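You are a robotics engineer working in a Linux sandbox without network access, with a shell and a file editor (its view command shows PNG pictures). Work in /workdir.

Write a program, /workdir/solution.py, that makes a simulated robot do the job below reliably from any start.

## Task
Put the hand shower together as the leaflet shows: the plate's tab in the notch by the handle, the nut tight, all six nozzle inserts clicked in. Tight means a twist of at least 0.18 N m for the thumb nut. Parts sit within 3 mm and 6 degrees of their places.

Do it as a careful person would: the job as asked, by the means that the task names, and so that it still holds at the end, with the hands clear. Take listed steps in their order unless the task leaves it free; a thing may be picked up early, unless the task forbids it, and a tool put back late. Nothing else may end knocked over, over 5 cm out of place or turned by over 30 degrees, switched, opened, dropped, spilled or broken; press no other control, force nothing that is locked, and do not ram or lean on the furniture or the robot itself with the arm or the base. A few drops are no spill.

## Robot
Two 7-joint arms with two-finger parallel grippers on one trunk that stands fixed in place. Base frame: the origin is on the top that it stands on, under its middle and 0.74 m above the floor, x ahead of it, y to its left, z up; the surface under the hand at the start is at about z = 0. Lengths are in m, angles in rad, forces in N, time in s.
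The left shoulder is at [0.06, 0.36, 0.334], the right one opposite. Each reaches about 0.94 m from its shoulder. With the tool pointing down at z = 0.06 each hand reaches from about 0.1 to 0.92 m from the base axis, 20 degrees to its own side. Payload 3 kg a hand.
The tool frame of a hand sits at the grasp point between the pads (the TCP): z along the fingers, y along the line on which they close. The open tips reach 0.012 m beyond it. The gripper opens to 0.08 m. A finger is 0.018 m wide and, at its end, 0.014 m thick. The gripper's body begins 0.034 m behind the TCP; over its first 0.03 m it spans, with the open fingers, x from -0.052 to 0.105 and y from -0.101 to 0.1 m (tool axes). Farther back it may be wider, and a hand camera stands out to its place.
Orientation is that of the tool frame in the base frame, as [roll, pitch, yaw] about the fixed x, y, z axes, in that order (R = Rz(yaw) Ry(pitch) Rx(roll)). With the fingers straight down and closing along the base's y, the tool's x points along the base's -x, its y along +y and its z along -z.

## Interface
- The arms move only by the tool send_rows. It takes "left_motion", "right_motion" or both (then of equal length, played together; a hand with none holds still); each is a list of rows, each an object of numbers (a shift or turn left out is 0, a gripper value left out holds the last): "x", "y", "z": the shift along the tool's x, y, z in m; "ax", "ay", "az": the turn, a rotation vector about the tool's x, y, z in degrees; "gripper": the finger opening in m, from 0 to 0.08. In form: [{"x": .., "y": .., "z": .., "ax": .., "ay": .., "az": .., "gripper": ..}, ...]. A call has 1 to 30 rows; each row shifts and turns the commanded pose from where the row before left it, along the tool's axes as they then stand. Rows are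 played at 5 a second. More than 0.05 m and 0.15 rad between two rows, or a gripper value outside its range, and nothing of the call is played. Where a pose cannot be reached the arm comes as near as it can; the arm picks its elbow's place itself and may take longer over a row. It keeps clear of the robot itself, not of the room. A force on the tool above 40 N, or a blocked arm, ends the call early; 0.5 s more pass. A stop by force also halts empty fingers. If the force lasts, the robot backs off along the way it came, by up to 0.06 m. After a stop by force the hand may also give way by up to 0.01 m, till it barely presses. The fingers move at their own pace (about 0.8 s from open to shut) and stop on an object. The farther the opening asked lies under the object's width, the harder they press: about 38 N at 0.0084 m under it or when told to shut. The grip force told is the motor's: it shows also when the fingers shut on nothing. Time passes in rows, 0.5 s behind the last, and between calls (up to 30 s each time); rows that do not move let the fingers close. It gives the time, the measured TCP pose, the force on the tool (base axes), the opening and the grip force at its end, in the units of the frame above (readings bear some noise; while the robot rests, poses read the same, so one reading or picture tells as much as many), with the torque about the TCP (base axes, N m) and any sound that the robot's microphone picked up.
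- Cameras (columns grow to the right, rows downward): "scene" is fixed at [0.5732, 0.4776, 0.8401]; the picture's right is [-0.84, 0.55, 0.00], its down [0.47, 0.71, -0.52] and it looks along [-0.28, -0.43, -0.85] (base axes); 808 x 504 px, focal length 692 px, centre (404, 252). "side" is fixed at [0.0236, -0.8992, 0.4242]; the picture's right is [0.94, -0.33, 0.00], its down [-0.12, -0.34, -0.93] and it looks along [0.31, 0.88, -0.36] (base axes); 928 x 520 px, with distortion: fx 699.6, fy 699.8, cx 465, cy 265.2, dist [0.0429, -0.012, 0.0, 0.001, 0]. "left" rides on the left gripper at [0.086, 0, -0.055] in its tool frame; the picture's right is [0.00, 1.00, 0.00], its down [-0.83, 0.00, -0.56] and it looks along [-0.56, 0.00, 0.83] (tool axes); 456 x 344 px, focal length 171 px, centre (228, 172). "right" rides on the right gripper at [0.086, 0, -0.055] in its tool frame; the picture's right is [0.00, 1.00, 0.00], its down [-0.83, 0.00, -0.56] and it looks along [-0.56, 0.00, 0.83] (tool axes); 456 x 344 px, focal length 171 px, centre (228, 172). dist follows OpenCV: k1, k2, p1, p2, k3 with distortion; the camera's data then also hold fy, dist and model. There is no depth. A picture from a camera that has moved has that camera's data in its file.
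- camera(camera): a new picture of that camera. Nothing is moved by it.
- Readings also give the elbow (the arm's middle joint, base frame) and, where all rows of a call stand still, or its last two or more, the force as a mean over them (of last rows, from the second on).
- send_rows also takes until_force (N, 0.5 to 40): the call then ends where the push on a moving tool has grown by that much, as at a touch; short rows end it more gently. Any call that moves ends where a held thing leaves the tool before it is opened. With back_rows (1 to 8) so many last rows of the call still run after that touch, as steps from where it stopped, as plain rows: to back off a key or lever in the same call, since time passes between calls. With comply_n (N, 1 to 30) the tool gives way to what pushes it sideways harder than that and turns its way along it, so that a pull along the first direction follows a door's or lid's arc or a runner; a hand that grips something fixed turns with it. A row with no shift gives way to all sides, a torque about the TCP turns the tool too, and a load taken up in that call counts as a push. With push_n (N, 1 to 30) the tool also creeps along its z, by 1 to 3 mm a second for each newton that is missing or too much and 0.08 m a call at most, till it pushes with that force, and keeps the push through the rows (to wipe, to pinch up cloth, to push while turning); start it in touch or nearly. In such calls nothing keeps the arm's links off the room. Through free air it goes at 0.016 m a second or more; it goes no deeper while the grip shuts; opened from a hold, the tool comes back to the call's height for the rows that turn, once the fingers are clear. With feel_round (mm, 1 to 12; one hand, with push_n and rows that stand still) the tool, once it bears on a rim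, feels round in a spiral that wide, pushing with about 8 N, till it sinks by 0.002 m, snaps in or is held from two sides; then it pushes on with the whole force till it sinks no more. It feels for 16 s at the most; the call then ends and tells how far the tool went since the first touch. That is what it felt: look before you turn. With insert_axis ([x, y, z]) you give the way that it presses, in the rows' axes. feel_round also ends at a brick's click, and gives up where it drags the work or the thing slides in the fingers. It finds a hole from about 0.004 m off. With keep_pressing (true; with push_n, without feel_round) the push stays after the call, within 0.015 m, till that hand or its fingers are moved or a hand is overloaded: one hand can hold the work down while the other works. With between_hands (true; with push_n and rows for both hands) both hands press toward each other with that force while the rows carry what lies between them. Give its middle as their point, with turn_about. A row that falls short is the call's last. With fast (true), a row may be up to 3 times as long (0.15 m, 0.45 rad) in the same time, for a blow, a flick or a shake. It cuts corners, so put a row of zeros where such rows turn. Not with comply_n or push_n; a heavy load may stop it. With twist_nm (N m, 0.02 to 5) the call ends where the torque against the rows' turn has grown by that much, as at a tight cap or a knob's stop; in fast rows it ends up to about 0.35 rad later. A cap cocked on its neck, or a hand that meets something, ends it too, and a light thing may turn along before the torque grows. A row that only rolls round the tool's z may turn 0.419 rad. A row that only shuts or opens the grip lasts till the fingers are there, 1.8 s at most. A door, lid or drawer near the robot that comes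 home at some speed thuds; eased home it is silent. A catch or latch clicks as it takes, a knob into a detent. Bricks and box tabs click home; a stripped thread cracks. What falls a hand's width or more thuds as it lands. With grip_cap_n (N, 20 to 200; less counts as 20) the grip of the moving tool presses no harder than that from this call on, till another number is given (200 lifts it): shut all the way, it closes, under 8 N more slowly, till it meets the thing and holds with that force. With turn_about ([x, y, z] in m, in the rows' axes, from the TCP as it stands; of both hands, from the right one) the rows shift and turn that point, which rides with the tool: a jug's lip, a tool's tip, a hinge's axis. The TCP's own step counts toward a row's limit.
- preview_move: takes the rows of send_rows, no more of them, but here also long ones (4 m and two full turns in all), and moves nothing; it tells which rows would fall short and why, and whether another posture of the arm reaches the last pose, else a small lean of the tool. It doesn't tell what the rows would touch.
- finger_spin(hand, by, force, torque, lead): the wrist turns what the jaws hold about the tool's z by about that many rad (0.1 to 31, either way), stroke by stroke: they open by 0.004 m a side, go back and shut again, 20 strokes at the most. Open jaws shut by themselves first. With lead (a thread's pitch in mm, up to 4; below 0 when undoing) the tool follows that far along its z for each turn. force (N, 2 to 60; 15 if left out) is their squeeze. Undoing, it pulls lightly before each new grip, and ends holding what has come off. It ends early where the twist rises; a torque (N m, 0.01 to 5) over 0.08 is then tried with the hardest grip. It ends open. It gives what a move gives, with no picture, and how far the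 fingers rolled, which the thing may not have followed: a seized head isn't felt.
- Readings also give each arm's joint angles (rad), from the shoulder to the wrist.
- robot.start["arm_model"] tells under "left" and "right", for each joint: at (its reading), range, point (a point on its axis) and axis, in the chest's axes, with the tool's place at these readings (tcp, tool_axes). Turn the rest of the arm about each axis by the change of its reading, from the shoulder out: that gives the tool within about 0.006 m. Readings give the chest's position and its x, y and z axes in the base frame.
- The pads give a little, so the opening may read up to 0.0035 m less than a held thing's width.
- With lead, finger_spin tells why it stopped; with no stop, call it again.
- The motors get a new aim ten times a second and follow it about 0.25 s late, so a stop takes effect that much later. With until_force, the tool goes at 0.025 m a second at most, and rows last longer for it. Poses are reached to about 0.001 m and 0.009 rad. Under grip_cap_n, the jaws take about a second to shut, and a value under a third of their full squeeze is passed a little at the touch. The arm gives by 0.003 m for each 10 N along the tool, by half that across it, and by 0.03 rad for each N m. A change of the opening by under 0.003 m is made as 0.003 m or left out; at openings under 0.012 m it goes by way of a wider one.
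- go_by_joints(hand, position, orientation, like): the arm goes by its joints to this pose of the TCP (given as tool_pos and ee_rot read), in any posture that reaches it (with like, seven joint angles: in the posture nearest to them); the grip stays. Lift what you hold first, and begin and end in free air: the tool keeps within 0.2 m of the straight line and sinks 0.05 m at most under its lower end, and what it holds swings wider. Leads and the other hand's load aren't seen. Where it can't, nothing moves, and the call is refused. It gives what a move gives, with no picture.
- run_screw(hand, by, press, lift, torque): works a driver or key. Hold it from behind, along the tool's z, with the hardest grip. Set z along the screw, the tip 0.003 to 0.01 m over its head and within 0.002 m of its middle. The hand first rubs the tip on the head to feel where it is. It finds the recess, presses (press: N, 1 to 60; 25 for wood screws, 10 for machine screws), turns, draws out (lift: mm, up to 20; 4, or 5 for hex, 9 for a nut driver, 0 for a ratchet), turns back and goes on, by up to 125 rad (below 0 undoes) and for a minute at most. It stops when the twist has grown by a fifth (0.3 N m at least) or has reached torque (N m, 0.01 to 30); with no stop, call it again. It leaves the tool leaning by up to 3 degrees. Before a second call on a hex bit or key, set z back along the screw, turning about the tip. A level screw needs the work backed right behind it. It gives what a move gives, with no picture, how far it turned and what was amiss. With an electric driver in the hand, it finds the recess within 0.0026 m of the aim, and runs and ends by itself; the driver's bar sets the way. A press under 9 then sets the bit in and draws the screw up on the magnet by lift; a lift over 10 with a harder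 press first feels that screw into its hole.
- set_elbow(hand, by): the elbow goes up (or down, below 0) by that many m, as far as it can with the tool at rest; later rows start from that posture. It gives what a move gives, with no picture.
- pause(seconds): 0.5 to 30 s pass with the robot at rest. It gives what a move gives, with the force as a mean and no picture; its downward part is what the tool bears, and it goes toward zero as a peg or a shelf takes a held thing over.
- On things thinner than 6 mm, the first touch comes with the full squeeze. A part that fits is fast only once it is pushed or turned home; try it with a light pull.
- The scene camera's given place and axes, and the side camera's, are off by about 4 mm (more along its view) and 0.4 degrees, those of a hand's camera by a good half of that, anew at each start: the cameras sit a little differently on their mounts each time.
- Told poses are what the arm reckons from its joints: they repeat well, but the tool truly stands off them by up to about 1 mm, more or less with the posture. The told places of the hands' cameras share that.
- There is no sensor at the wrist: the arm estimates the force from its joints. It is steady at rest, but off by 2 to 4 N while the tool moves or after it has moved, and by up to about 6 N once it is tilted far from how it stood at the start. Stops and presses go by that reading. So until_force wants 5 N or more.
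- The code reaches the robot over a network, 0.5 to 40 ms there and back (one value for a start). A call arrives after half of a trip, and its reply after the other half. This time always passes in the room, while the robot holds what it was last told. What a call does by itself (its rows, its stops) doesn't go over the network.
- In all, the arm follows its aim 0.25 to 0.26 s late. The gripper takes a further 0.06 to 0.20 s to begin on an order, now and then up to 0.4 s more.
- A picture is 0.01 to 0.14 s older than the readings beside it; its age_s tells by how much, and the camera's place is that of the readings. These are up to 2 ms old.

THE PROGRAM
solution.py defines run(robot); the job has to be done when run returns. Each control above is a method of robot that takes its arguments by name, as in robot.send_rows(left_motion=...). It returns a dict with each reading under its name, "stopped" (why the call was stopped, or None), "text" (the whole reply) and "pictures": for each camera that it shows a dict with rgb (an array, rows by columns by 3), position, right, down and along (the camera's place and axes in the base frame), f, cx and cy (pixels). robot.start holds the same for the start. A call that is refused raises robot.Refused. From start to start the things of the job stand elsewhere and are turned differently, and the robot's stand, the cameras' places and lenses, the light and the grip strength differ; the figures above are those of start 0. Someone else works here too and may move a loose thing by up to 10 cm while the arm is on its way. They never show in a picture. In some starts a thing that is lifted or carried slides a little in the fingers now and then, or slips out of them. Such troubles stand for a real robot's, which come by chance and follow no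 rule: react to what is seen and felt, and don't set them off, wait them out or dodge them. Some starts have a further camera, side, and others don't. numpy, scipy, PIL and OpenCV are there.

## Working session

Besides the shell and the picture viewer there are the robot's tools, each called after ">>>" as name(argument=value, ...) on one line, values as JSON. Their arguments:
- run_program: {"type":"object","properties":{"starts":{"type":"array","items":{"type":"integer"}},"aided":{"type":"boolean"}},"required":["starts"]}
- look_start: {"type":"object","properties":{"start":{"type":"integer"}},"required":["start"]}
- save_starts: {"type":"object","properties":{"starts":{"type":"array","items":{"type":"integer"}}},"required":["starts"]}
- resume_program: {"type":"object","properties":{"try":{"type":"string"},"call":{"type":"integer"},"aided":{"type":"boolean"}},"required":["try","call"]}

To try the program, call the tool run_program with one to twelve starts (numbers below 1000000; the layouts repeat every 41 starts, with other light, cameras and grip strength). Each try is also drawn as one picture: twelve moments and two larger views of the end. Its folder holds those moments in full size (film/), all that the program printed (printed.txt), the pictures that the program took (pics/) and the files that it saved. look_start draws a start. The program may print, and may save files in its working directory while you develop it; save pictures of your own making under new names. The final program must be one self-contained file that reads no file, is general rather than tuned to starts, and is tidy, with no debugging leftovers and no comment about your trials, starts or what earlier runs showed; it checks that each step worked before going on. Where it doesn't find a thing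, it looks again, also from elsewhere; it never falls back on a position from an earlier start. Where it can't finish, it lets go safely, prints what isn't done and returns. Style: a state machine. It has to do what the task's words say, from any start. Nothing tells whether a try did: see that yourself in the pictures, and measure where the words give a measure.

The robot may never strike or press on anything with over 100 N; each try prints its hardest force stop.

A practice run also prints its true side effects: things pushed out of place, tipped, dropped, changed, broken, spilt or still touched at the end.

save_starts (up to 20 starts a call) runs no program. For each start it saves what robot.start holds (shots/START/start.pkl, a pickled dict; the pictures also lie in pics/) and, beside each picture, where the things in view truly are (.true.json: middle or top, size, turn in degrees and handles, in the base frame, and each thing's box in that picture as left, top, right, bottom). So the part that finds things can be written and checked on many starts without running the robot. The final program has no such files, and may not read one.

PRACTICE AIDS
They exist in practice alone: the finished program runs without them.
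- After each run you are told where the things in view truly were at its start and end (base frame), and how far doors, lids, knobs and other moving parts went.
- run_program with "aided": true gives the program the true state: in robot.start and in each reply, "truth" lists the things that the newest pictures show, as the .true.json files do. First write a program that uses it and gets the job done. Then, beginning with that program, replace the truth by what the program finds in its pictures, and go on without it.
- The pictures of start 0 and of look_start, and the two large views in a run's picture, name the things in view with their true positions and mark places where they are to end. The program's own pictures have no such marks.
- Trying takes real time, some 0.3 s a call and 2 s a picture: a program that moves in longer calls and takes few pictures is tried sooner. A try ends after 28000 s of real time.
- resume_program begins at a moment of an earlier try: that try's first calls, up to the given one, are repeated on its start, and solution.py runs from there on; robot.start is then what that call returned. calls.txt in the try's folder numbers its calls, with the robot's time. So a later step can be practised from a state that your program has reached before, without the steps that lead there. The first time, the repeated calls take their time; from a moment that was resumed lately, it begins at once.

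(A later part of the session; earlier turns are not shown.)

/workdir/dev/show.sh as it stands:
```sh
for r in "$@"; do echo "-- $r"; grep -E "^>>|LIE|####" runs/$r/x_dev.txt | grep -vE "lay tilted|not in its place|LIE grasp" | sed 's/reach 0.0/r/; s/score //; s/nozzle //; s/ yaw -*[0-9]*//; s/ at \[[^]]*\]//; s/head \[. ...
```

>>> run_program(starts=[120,144,146,148,149,154], aided=true)

```text
start 120: the program ran to its end; ended at 1883 s after 1351 calls; force stops 0; side effects: none; picture: runs/056_start120/film.png
truly, at the start (base frame, m): shower body middle [0.223, -0.29, 0.028], turned -81.0 degrees; flow disc middle [0.166, -0.012, 0.005], turned -80.0 degrees; rotor middle [0.081, 0.048, 0.006], turned -101.0 degrees; face plate middle [0.347, 0.044, 0.01], turned -66.0 degrees; spray ring middle [0.231, 0.095, 0.004], turned -107.0 degrees; nozzle insert middle [0.349, -0.375, 0.015], turned -90.0 degrees; nozzle insert middle [0.349, -0.43, 0.015], turned -90.0 degrees; nozzle insert middle [0.349, -0.485, 0.015], turned -90.0 degrees; nozzle insert middle [0.401, -0.375, 0.015], turned -90.0 degrees; nozzle insert middle [0.401, -0.43, 0.015], turned -90.0 degrees; nozzle insert middle [0.401, -0.485, 0.015], turned -90.0 degrees; thumb nut middle [0.202, -0.495, 0.006], turned -82.0 degrees; leaflet middle [0.545, -0.073, 0.133], turned -93.0 degrees
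truly, at the end (base frame, m): shower body middle [0.287, 0.039, 0.028], turned -102.0 degrees; face plate middle [0.302, 0.107, 0.04], turned -103.0 degrees; spray ring middle [0.303, 0.111, 0.044], turned -79.0 degrees; nozzle insert middle [0.314, 0.074, 0.041], turned 68.0 degrees; nozzle insert middle [0.349, -0.43, 0.015], turned -90.0 degrees; nozzle insert middle [0.349, -0.485, 0.015], turned -90.0 degrees; nozzle insert middle [0.34, 0.102, 0.041], turned -13.0 degrees; nozzle insert middle [0.647, -0.389, 0.009], turned -115.0 degrees; nozzle insert middle [0.401, -0.485, 0.015], turned -90.0 degrees; thumb nut middle [0.302, 0.111, 0.055], turned 85.0 degrees
Not done: nozzle insert, nozzle insert, nozzle insert, nozzle insert

start 144: the program ran to its end; ended at 1700 s after 1218 calls; force stops 0; side effects: none; picture: runs/056_start144/film.png
truly, at the start (base frame, m): shower body middle [0.228, -0.238, 0.028], turned -84.0 degrees; flow disc middle [0.123, -0.022, 0.005], turned -78.0 degrees; rotor middle [0.182, 0.131, 0.006], turned -124.0 degrees; face plate middle [0.35, 0.065, 0.01], turned -65.0 degrees; spray ring middle [0.276, 0.228, 0.004], turned -127.0 degrees; nozzle insert middle [0.349, -0.325, 0.015], turned -90.0 degrees; nozzle insert middle [0.349, -0.38, 0.015], turned -90.0 degrees; nozzle insert middle [0.349, -0.435, 0.015], turned -90.0 degrees; nozzle insert middle [0.401, -0.325, 0.015], turned -90.0 degrees; nozzle insert middle [0.401, -0.38, 0.015], turned -90.0 degrees; nozzle insert middle [0.401, -0.435, 0.015], turned -90.0 degrees; thumb nut middle [0.171, -0.459, 0.006], turned -79.0 degrees; leaflet middle [0.555, -0.091, 0.133], turned -87.0 degrees
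truly, at the end (base frame, m): shower body middle [0.28, 0.045, 0.028], turned -108.0 degrees; flow disc middle [0.302, 0.114, 0.017], turned -102.0 degrees; rotor middle [0.302, 0.114, 0.027], turned 1.0 degrees; face plate middle [0.301, 0.111, 0.04], turned -109.0 degrees; spray ring middle [0.303, 0.115, 0.044], turned -11.0 degrees; nozzle insert middle [0.338, 0.102, 0.041], turned -156.0 degrees; nozzle insert middle [0.266, 0.127, 0.041], turned -160.0 degrees; nozzle insert middle [0.274, 0.09, 0.041], turned -7.0 degrees; nozzle insert middle [0.331, 0.14, 0.041], turned 15.0 degrees; nozzle insert middle [0.295, 0.152, 0.041], turned 179.0 degrees; nozzle insert middle [0.31, 0.077, 0.041], turned -35.0 degrees; thumb nut middle [0.302, 0.114, 0.055], turned -166.0 degrees

start 146: the program ran to its end; ended at 1436 s after 1050 calls; force stops 0; side effects: none; picture: runs/056_start146/film.png
truly, at the start (base frame, m): shower body middle [0.258, -0.279, 0.028], turned -102.0 degrees; flow disc middle [0.405, -0.136, 0.005], turned -112.0 degrees; rotor middle [0.226, 0.035, 0.006], turned -96.0 degrees; face plate middle [0.396, 0.045, 0.01], turned -83.0 degrees; spray ring middle [0.181, 0.103, 0.004], turned -54.0 degrees; nozzle insert middle [0.399, -0.375, 0.015], turned -90.0 degrees; nozzle insert middle [0.399, -0.43, 0.015], turned -90.0 degrees; nozzle insert middle [0.399, -0.485, 0.015], turned -90.0 degrees; nozzle insert middle [0.451, -0.375, 0.015], turned -90.0 degrees; nozzle insert middle [0.451, -0.43, 0.015], turned -90.0 degrees; nozzle insert middle [0.451, -0.485, 0.015], turned -90.0 degrees; thumb nut middle [0.281, -0.516, 0.006], turned -111.0 degrees; leaflet middle [0.613, -0.199, 0.133], turned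 -94.0 degrees
truly, at the end (base frame, m): shower body middle [0.302, 0.042, 0.028], turned -93.0 degrees; flow disc middle [0.306, 0.115, 0.017], turned -117.0 degrees; rotor middle [0.305, 0.115, 0.027], turned -103.0 degrees; face plate middle [0.305, 0.112, 0.04], turned -93.0 degrees; spray ring middle [0.305, 0.115, 0.044], turned 81.0 degrees; nozzle insert middle [0.323, 0.081, 0.041], turned 84.0 degrees; nozzle insert middle [0.288, 0.149, 0.041], turned -70.0 degrees; nozzle insert middle [0.344, 0.113, 0.041], turned 76.0 degrees; nozzle insert middle [0.268, 0.117, 0.041], turned 172.0 degrees; nozzle insert middle [0.285, 0.083, 0.041], turned -158.0 degrees; nozzle insert middle [0.326, 0.147, 0.041], turned -112.0 degrees; thumb nut middle [0.305, 0.115, 0.055], turned -174.0 degrees

start 148: the program ran to its end; ended at 1138 s after 842 calls; force stops 0; side effects: none; picture: runs/056_start148/film.png
truly, at the start (base frame, m): shower body middle [0.245, -0.287, 0.028], turned -99.0 degrees; flow disc middle [0.209, -0.099, 0.005], turned -100.0 degrees; rotor middle [0.311, 0.051, 0.006], turned -66.0 degrees; face plate middle [0.346, -0.062, 0.01], turned -81.0 degrees; spray ring middle [0.221, 0.038, 0.004], turned -60.0 degrees; nozzle insert middle [0.349, -0.425, 0.015], turned -90.0 degrees; nozzle insert middle [0.349, -0.48, 0.015], turned -90.0 degrees; nozzle insert middle [0.349, -0.535, 0.015], turned -90.0 degrees; nozzle insert middle [0.401, -0.425, 0.015], turned -90.0 degrees; nozzle insert middle [0.401, -0.48, 0.015], turned -90.0 degrees; nozzle insert middle [0.401, -0.535, 0.015], turned -90.0 degrees; thumb nut middle [0.108, -0.515, 0.006], turned -62.0 degrees; leaflet middle [0.559, -0.243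, 0.133], turned -95.0 degrees
truly, at the end (base frame, m): shower body middle [0.284, 0.034, 0.028], turned -105.0 degrees; flow disc middle [0.303, 0.105, 0.017], turned -105.0 degrees; rotor middle [0.303, 0.105, 0.027], turned -70.0 degrees; face plate middle [0.303, 0.102, 0.04], turned -104.0 degrees; spray ring middle [0.303, 0.106, 0.044], turned -112.0 degrees; nozzle insert middle [0.314, 0.069, 0.041], turned -113.0 degrees; nozzle insert middle [0.267, 0.115, 0.041], turned 24.0 degrees; nozzle insert middle [0.33, 0.132, 0.041], turned -111.0 degrees; nozzle insert middle [0.34, 0.096, 0.041], turned 2.0 degrees; nozzle insert middle [0.277, 0.078, 0.041], turned -103.0 degrees; nozzle insert middle [0.293, 0.142, 0.041], turned -29.0 degrees; thumb nut middle [0.304, 0.105, 0.055], turned -55.0 degrees

start 149: the program ran to its end; ended at 1296 s after 981 calls; force stops 1, the hardest at 40 N; side effects: none; picture: runs/056_start149/film.png
truly, at the start (base frame, m): shower body middle [0.223, -0.307, 0.028], turned -88.0 degrees; flow disc middle [0.177, -0.118, 0.005], turned -105.0 degrees; rotor middle [0.185, 0.05, 0.006], turned -53.0 degrees; face plate middle [0.393, -0.088, 0.01], turned -34.0 degrees; spray ring middle [0.215, 0.118, 0.004], turned -115.0 degrees; nozzle insert middle [0.349, -0.425, 0.015], turned -90.0 degrees; nozzle insert middle [0.349, -0.48, 0.015], turned -90.0 degrees; nozzle insert middle [0.349, -0.535, 0.015], turned -90.0 degrees; nozzle insert middle [0.401, -0.425, 0.015], turned -90.0 degrees; nozzle insert middle [0.401, -0.48, 0.015], turned -90.0 degrees; nozzle insert middle [0.401, -0.535, 0.015], turned -90.0 degrees; thumb nut middle [0.125, -0.463, 0.006], turned -75.0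 degrees; leaflet middle [0.613, -0.099, 0.133], turned -89.0 degrees
truly, at the end (base frame, m): shower body middle [0.282, 0.038, 0.028], turned -104.0 degrees; face plate middle [0.299, 0.106, 0.04], turned -105.0 degrees; spray ring middle [0.3, 0.109, 0.044], turned 19.0 degrees; nozzle insert middle [0.263, 0.119, 0.041], turned -119.0 degrees; nozzle insert middle [0.337, 0.1, 0.041], turned 1.0 degrees; nozzle insert middle [0.31, 0.072, 0.041], turned -40.0 degrees; nozzle insert middle [0.273, 0.082, 0.041], turned 102.0 degrees; nozzle insert middle [0.29, 0.146, 0.041], turned 19.0 degrees; nozzle insert middle [0.326, 0.136, 0.041], turned 125.0 degrees; thumb nut middle [0.299, 0.109, 0.055], turned -137.0 degrees

start 154: the program ran to its end; ended at 2076 s after 1747 calls; force stops 0; side effects: none; picture: runs/056_start154/film.png
truly, at the start (base frame, m): shower body middle [0.207, -0.247, 0.028], turned -90.0 degrees; flow disc middle [0.148, -0.025, 0.005], turned -104.0 degrees; rotor middle [0.232, 0.023, 0.006], turned -83.0 degrees; face plate middle [0.334, -0.001, 0.01], turned -82.0 degrees; spray ring middle [0.333, 0.142, 0.004], turned -118.0 degrees; nozzle insert middle [0.349, -0.375, 0.015], turned -90.0 degrees; nozzle insert middle [0.349, -0.43, 0.015], turned -90.0 degrees; nozzle insert middle [0.349, -0.485, 0.015], turned -90.0 degrees; nozzle insert middle [0.401, -0.375, 0.015], turned -90.0 degrees; nozzle insert middle [0.401, -0.43, 0.015], turned -90.0 degrees; nozzle insert middle [0.401, -0.485, 0.015], turned -90.0 degrees; thumb nut middle [0.13, -0.454, 0.006], turned -122.0 degrees; leaflet middle [0.568, -0.159, 0.133], turned -90.0 degrees
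truly, at the end (base frame, m): shower body middle [0.283, 0.04, 0.028], turned -107.0 degrees; flow disc middle [0.304, 0.11, 0.017], turned -135.0 degrees; rotor middle [0.304, 0.11, 0.027], turned -131.0 degrees; face plate middle [0.303, 0.107, 0.04], turned -106.0 degrees; spray ring middle [0.304, 0.111, 0.044], turned -103.0 degrees; nozzle insert middle [0.313, 0.074, 0.041], turned 47.0 degrees; nozzle insert middle [0.349, -0.43, 0.015], turned -90.0 degrees; nozzle insert middle [0.349, -0.485, 0.015], turned -90.0 degrees; nozzle insert middle [0.34, 0.1, 0.041], turned 36.0 degrees; nozzle insert middle [0.352, -0.425, 0.032], turned -105.0 degrees; nozzle insert middle [0.401, -0.485, 0.015], turned -90.0 degrees; thumb nut middle [0.304, 0.11, 0.055], turned -172.0 degrees
Not done: nozzle insert, nozzle insert, nozzle insert, nozzle insert
```

```bash
cd /workdir; N=48 bash dev/show.sh 056_start120 056_start154; grep -h STOP runs/056*/x_dev.txt; for r in 120 144 146 148 149 154; do grep -E "####|lay tilted|fitted" runs/056_start$r/x_dev.txt | grep -E "drop|insert" | awk '/####/{printf " |%s", $3} /tilted/{printf " %s", $8} /fitted/{printf " OK"}'; echo; done
```

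```text
-- 056_start120
>> flow disc fitted
>> rotor fitted
>> face plate fitted
>> spray ring fitted
>> thumb nut fitted
#### drop w of insert 
 LIE 45+4 slate r3 0.86 tilt 0 | true off [-1 0 -4] tilt 0 h 300
>> insert fitted
#### drop w of insert 
 LIE 58+4 slate r3 0.87 tilt 0 | true off [ 0 0 -4] tilt 0 h 242
>> insert fitted
#### drop n of insert 
 LIE 72+4 slate r75 0.63 tilt 59 | true off [ 13 8 -18] tilt 0 h 37
 LIE 83+4 slate r75 0.62 tilt 90 | true off [ 11 5 -13] tilt 0 h 37
 LIE 87+4 slate r3 0.64 tilt 89 | true off [ -2 13 -14] tilt 0 h 598
 LIE 91+4 slate r3 0.63 tilt 89 | true off [ -6 12 -14] tilt 0 h 604
 LIE 102+4 slate r75 0.65 tilt 89 | true off [ 12 3 -13] tilt 0 h 37
 LIE 106+2 slate r3 0.52 tilt 91 | true off [306 18 32] tilt 0 h 38
 LIE 114+4 slate r75 0.64 tilt 89 | true off [ 10 -9 -15] tilt 0 h 38
 LIE 118+4 slate r3 0.58 tilt 90 | true off [-12 6 -15] tilt 0 h 37
 LIE 122+4 slate r3 0.59 tilt 60 | true off [-13 -1 -19] tilt 0 h 543
 LIE 126+4 slate r3 0.62 tilt 90 | true off [-12 5 -16] tilt 0 h 604
 LIE 136+4 slate r75 0.62 tilt 89 | true off [ 5 -12 -13] tilt 0 h 38
 LIE 147+4 slate r75 0.64 tilt 90 | true off [ 12 3 -13] tilt 0 h 37
 LIE 151+4 slate r3 0.64 tilt 59 | true off [27 26 -2] tilt 0 h 38
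 LIE 159+4 slate r3 0.57 tilt 90 | true off [ 11 4 -12] tilt 0 h 38
 LIE 164+4 slate r75 0.63 tilt 0 | true off [ 25 20 -11] tilt 0 h 38
 LIE 168+4 slate r3 0.57 tilt 89 | true off [ 11 6 -15] tilt 0 h 39
 LIE 172+2 slate r3 0.62 tilt 60 | true off [278 114 30] tilt 0 h 38
 LIE 179+4 slate r75 0.61 tilt 0 | true off [ 25 19 -11] tilt 0 h 38
 LIE 183+4 slate r3 0.54 tilt 90 | true off [-6 27 29] tilt 0 h 38
 LIE 187+4 slate r3 0.52 tilt 59 | true off [-30 -3 30] tilt 0 h 39
 LIE 197+4 slate r3 0.55 tilt 90 | true off [-27 11 32] tilt 0 h 39
 LIE 202+4 slate r75 0.62 tilt 0 | true off [ 23 19 -11] tilt 0 h 38
 LIE 206+4 slate r3 0.65 tilt 89 | true off [ 1 12 -14] tilt 0 h 543
 LIE 210+4 slate r3 0.61 tilt 90 | true off [-11 7 -16] tilt 0 h 604
 LIE 220+4 slate r75 0.63 tilt 91 | true off [ 13 1 -12] tilt 0 h 37
 LIE 224+4 slate r3 0.54 tilt 90 | true off [-14 -4 -13] tilt 0 h 37
 LIE 235+4 slate r75 0.64 tilt 92 | true off [ 11 4 -13] tilt 0 h 37
 LIE 245+4 slate r3 0.62 tilt 0 | true off [27 22 -3] tilt 0 h 38
 LIE 250+4 slate r75 0.65 tilt 90 | true off [ 11 -7 -13] tilt 0 h 37
 LIE 254+4 slate r3 0.57 tilt 90 | true off [-14 3 -15] tilt 0 h 37
 LIE 263+4 slate r3 0.54 tilt 90 | true off [-14 -4 -12] tilt 0 h 37
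 LIE 268+4 slate r75 0.62 tilt 90 | true off [ -2 -14 -13] tilt 0 h 38
 LIE 279+4 slate r75 0.63 tilt 90 | true off [ 5 -12 -13] tilt 0 h 38
 LIE 283+4 slate r3 0.59 tilt 91 | true off [-11 8 -13] tilt 0 h 37
 LIE 287+4 slate r3 0.57 tilt 90 | true off [-14 -5 -12] tilt 0 h 37
 LIE 296+4 slate r75 0.62 tilt 91 | true off [ 11 -6 -12] tilt 0 h 37
-- 056_start154
>> flow disc fitted
>> pick: no grip on the rotor: 0.000 apart
>> pick: the rotor is no longer there
>> rotor fitted
>> face plate fitted
>> spray ring fitted
>> thumb nut fitted
#### drop w of insert 
 LIE 50+4 slate r3 0.88 tilt 0 | true off [ 0 -1 -3] tilt 0 h 137
>> insert fitted
#### drop w of insert 
 LIE 63+4 slate r3 0.89 tilt 0 | true off [ 0 -1 -4] tilt 0 h 144
>> insert fitted
#### drop n of insert 
 LIE 76+4 slate r3 0.66 tilt 89 | true off [ 0 -9 -2] tilt 0 h 539
 LIE 80+4 slate r3 0.65 tilt 90 | true off [-9 -4 0] tilt 0 h 539
 LIE 85+4 slate r75 0.62 tilt 90 | true off [ 12 3 -12] tilt 0 h 38
 LIE 89+4 slate r3 0.51 tilt 90 | true off [-30 -13 32] tilt 0 h 38
 LIE 100+4 slate r75 0.62 tilt 90 | true off [ 11 6 -12] tilt 0 h 38
 LIE 104+4 slate r3 0.66 tilt 91 | true off [-5 -8 -1] tilt 0 h 539
 LIE 113+4 slate r3 0.67 tilt 60 | true off [ 2 -9 -3] tilt 0 h 539
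 LIE 117+4 slate r3 0.60 tilt 87 | true off [-13 -5 -15] tilt 0 h 604
 LIE 122+4 slate r75 0.64 tilt 90 | true off [ 12 5 -12] tilt 0 h 38
 LIE 126+3 slate r3 0.49 tilt 90 | true off [301 20 31] tilt 0 h 39
 LIE 135+4 slate r75 0.62 tilt 91 | true off [ 12 5 -13] tilt 0 h 38
 LIE 139+4 slate r3 0.63 tilt 60 | true off [30 26 -4] tilt 0 h 39
 LIE 143+4 slate r3 0.67 tilt 88 | true off [-3 -9 -1] tilt 0 h 539
 LIE 153+4 slate r3 0.67 tilt 90 | true off [-8 -5 -1] tilt 0 h 539
 LIE 158+4 slate r75 0.64 tilt 92 | true off [ 12 6 -12] tilt 0 h 38
 LIE 169+4 slate r75 0.63 tilt 90 | true off [ 10 -10 -12] tilt 0 h 38
 LIE 173+4 slate r3 0.58 tilt 60 | true off [ 8 10 -18] tilt 0 h 38
 LIE 177+4 slate r3 0.61 tilt 0 | true off [25 21 -4] tilt 0 h 39
 LIE 181+4 slate r3 0.66 tilt 92 | true off [-1 -9 -1] tilt 0 h 539
 LIE 190+4 slate r3 0.62 tilt 60 | true off [27 25 -4] tilt 0 h 39
 LIE 194+4 slate r3 0.58 tilt 90 | true off [ -7 11 -14] tilt 0 h 39
 LIE 198+4 slate r3 0.56 tilt 90 | true off [ -7 11 -13] tilt 0 h 38
 LIE 203+4 slate r75 0.61 tilt 90 | true off [ 9 -11 -13] tilt 0 h 39
 LIE 213+4 slate r75 0.63 tilt 0 | true off [ 25 18 -10] tilt 0 h 39
 LIE 217+4 slate r3 0.61 tilt 90 | true off [26 26 -3] tilt 0 h 39
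 LIE 221+4 slate r3 0.57 tilt 90 | true off [ -7 11 -12] tilt 0 h 39
 LIE 230+4 slate r3 0.54 tilt 60 | true off [-29 -3 31] tilt 0 h 38
 LIE 235+4 slate r75 0.62 tilt 90 | true off [ 0 -14 -13] tilt 0 h 39
 LIE 246+4 slate r75 0.62 tilt 90 | true off [ 13 0 -12] tilt 0 h 38
 LIE 250+4 slate r3 0.55 tilt 59 | true off [ 13 -1 -24] tilt 0 h 38
 LIE 254+4 slate r3 0.58 tilt 90 | true off [ -5 11 -12] tilt 0 h 38
 LIE 258+4 slate r3 0.66 tilt 90 | true off [ 2 -9 0] tilt 0 h 539
 LIE 268+4 slate r3 0.67 tilt 90 | true off [-6 -7 -1] tilt 0 h 539
 LIE 272+4 slate r3 0.66 tilt 91 | true off [ 0 -9 0] tilt 0 h 539
>> STOP 1 ['play', 'feel', 'lay_down', 'set_down_stray', 'g'] right 1012.4 [ 0.3794 -0.1336  0.0188] [1.7, -0.8, 1.2]
>> STOP 1, the hardest at 40 N ['play', 'feel', 'grasp', 'fetch_stray', 'g'] right 900.5 [ 0.4011 -0.5368  0.0266] [-0.5, 1.8, 1.4]
 |w OK |w OK |n
 |w OK |w OK |n 0 OK |w 180 180 60 180 89 60 OK |h 111 OK |w 180 180 60 OK
 |w OK |w OK |n 0 60 60 OK |w OK |h 90 87 OK |w 180 180 60 180 60 OK
 |w OK |w OK |n 0 OK |w OK |h 59 OK |w OK
 |w OK |w 180 180 60 OK 180 OK |n OK |w OK 90 61 OK
 |w OK |w OK |n
```

```bash
cd /workdir; grep -B12 -A22 "STOP" runs/056_start149/x_dev.txt | grep -v " look " | cut -c1-260; echo ......; grep -B6 -A3 "STOP" runs/056_start144/x_dev.txt | grep -v " look " | cut -c1-400; echo; N=70 bash dev/show.sh 056_start144 | tail -n +7
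```

```text
== fetch_stray nozzle insert t=856.5 cpu=59 turns=5.65
   LIE 105+4 slate reach 0.03 score 0.86 at [ 401 -536   18] tilt 180 yaw -30 | true off [ 0  0 -3] tilt 0 from head 652
   LIE grasp heading -75 lean 0 off [ 0.  0. -9.] radial -81
>> STOP 1, the hardest at 40 N ['play', 'feel', 'grasp', 'fetch_stray', 'g'] right 900.5 [ 0.4011 -0.5368  0.0266] [-0.5, 1.8, 1.4]
      note right send_rows {'until_force': 10} 900.5 [ 0.4011 -0.5368  0.0266] [-0.5, 1.8, 1.4] w 0.0281 ['stopped in row 8 (right hand): the force on the tool passed its limit at 40 N (the readings are from after the stop); the commanded pose is now the measu
>> the nozzle insert lay tilted by 180 degrees
== set_down_stray nozzle insert t=904.3 cpu=65 turns=5.65
      note right send_rows {'until_force': 6} 910.4 [ 0.36   -0.1309  0.0203] [2.1, 2.4, 0.9] w 0.0173 ["stopped in row 13 (right hand): the force on the tool changed by as much as was asked; the commanded pose now lies on the row's line, as far along as the t
== fetch_stray nozzle insert t=912.5 cpu=65 turns=5.65
   LIE 109+4 slate reach 0.03 score 0.88 at [ 358 -132   13] tilt 0 yaw 172 | true off [ 1  0 -4] tilt 0 from head 248
      note right send_rows {'until_force': 10} 937.8 [ 0.3581 -0.1318  0.0223] [0.1, 2.3, 3.3] w 0.0274 []
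== put_in_hole nozzle insert t=941.8 cpu=69 turns=5.65
      in hand nozzle insert [ 0.3  0.5 -0.5] tilt 0 dyaw -0.0 w 0.0175
      seat [0.3269 0.1349 0.0543]
      note right send_rows {'until_force': 8} 949.2 [0.3282 0.135  0.0551] [-0.2, 2.6, 2.0] w 0.0182 ["stopped in row 6 (right hand): the force on the tool changed by as much as was asked; the commanded pose now lies on the row's line, as far along as the tool
      note right send_rows {'until_force': 22} 952.1 [0.3282 0.1352 0.0539] [0.9, 4.5, 2.6] w 0.0184 ['heard: snap', "stopped in row 12 (right hand): the force on the tool changed by as much as was asked; the commanded pose now lies on the row's line, as far a
== check nozzle insert t=954.0 cpu=69 turns=5.65
      CHECK nozzle insert [0.99]
>> nozzle insert fitted
== pick nozzle insert t=955.5 cpu=69 turns=5.65
......

#### drop w of insert 
 LIE 45+4 slate r3 0.87 tilt 0 | true off [ 0 0 -4] tilt 0 h 240
>> insert fitted
#### drop w of insert 
 LIE 58+4 slate r3 0.87 tilt 0 | true off [ 0 0 -4] tilt 0 h 234
>> insert fitted
#### drop n of insert 
 LIE 71+4 slate r3 0.89 tilt 0 | true off [ 0 0 -4] tilt 0 h 422
 LIE 75+4 slate r3 0.86 tilt 0 | true off [ 0 0 -4] tilt 0 h 249
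>> insert fitted
#### drop w of insert 
 LIE 88+4 slate r3 0.88 tilt 180 | true off [-1 0 4] tilt 180 h 216
 LIE 92+4 slate r3 0.89 tilt 180 | true off [0 0 5] tilt 180 h 246
 LIE 96+4 slate r3 0.86 tilt 60 | true off [-4 -2 -3] tilt 60 h 246
>> set_down_stray: the insert left the fingers
 LIE 106+4 slate r3 0.89 tilt 180 | true off [-1 -1 4] tilt 180 h 246
 LIE 110+4 slate r3 0.84 tilt 89 | true off [-4 0 0] tilt 90 h 250
>> set_down_stray: the insert left the fingers
 LIE 119+4 slate r3 0.85 tilt 60 | true off [-2 -3 -2] tilt 60 h 261
 LIE 123+4 slate r3 0.85 tilt 0 | true off [ 0 0 -4] tilt 0 h 253
>> insert fitted
#### drop h of insert 
 LIE 136+4 slate r3 0.74 tilt 0 | true off [ 0 0 -3] tilt 0 h 49
 LIE 141+4 slate r75 0.75 tilt 111 | true off [ 1 3 -1] tilt 0 h 49
 LIE 145+4 slate r3 0.57 tilt 91 | true off [-12 -6 -12] tilt 0 h 38
 LIE 149+4 slate r3 0.57 tilt 90 | true off [-13 -3 -13] tilt 0 h 38
 LIE 153+4 slate r3 0.87 tilt 0 | true off [ 0 0 -4] tilt 0 h 246
>> insert fitted
#### drop w of insert 
 LIE 168+4 slate r3 0.56 tilt 180 | true off [ 76 -45 5] tilt 180 h 338
 LIE 173+4 slate r75 0.64 tilt 89 | true off [ 10 9 -13] tilt 0 h 38
 LIE 177+4 slate r3 0.57 tilt 180 | true off [ 17 4 -24] tilt 0 h 37
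 LIE 181+4 slate r3 0.58 tilt 90 | true off [ 13 -6 -13] tilt 0 h 37
 LIE 191+4 slate r3 0.57 tilt 90 | true off [-12 -7 -13] tilt 0 h 38
 LIE 195+4 slate r3 0.56 tilt 91 | true off [-11 -9 -12] tilt 0 h 37
 LIE 200+4 slate r75 0.64 tilt 91 | true off [ 13 3 -12] tilt 0 h 38
 LIE 204+4 slate r3 0.87 tilt 180 | true off [-1 0 5] tilt 180 h 337
 LIE 208+4 slate r3 0.88 tilt 180 | true off [0 1 5] tilt 180 h 250
 LIE 212+4 slate r3 0.84 tilt 60 | true off [-2 -3 -2] tilt 60 h 253
 LIE 216+4 slate r3 0.86 tilt 0 | true off [-1 0 -4] tilt 0 h 245
>> insert fitted
>> The hand shower is put together.
```

```bash
cd /workdir; ls; wc -l src/*; cat dev/mk.sh; diff -r src src_v052
```

```text
__pycache__
dev
pics
runs
shots
sol_v035.py
sol_v045.py
sol_v046.py
sol_v052.py
solution.py
src
src_v023
src_v029
src_v033
src_v035
src_v037
src_v044
src_v045
src_v046
src_v052
start0
  322 src/a_motion.py
   31 src/b_stub.py
  360 src/b_vision.py
  156 src/c_arm.py
  787 src/d_job.py
   57 src/t_drop.py
   55 src/t_ins.py
    3 src/t_plan.py
   23 src/t_state.py
   46 src/t_stress.py
   16 src/t_tamper.py
   38 src/t_yaw.py
  130 src/z_dev.py
 2024 total
#!/bin/bash
# mk.sh dev|final [extra]
cd /workdir/src
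case $1 in
 dev) cat a_motion.py b_vision.py c_arm.py d_job.py z_dev.py $2 > ../solution.py;;
 final) cat a_motion.py b_vision.py c_arm.py d_job.py > ../solution.py;;
esac
python3 -m py_compile ../solution.py
diff -r src/b_vision.py src_v052/b_vision.py
156,157d155
<         glaring = rgb.min(-1) > 230     # such pixels have lost the camera's colour cast
<         self.rgb[glaring] = self.rgb[glaring].mean(-1, keepdims=True)
diff -r src/t_plan.py src_v052/t_plan.py
3c3
< PLAN, SEED, STOP = {'nozzle insert': 'wwnwhw'}, 11, False
---
> PLAN, SEED, STOP = {'nozzle insert': 'shswns'}, 7, False
diff -r src/z_dev.py src_v052/z_dev.py
8c8
< HOVER_LOOK = False
---
> HOVER_LOOK = True
63,66d62
<             stops = self.readings.get('stops so far')
<             if stops != LAST.get('stops'):
<                 LAST['stops'] = stops
<                 print('STOP', stops, [f.function for f in inspect.stack()[1:6]], self.hand, self.readings['t'], self.pose[0], self.readings[self.hand + '_force'])
```

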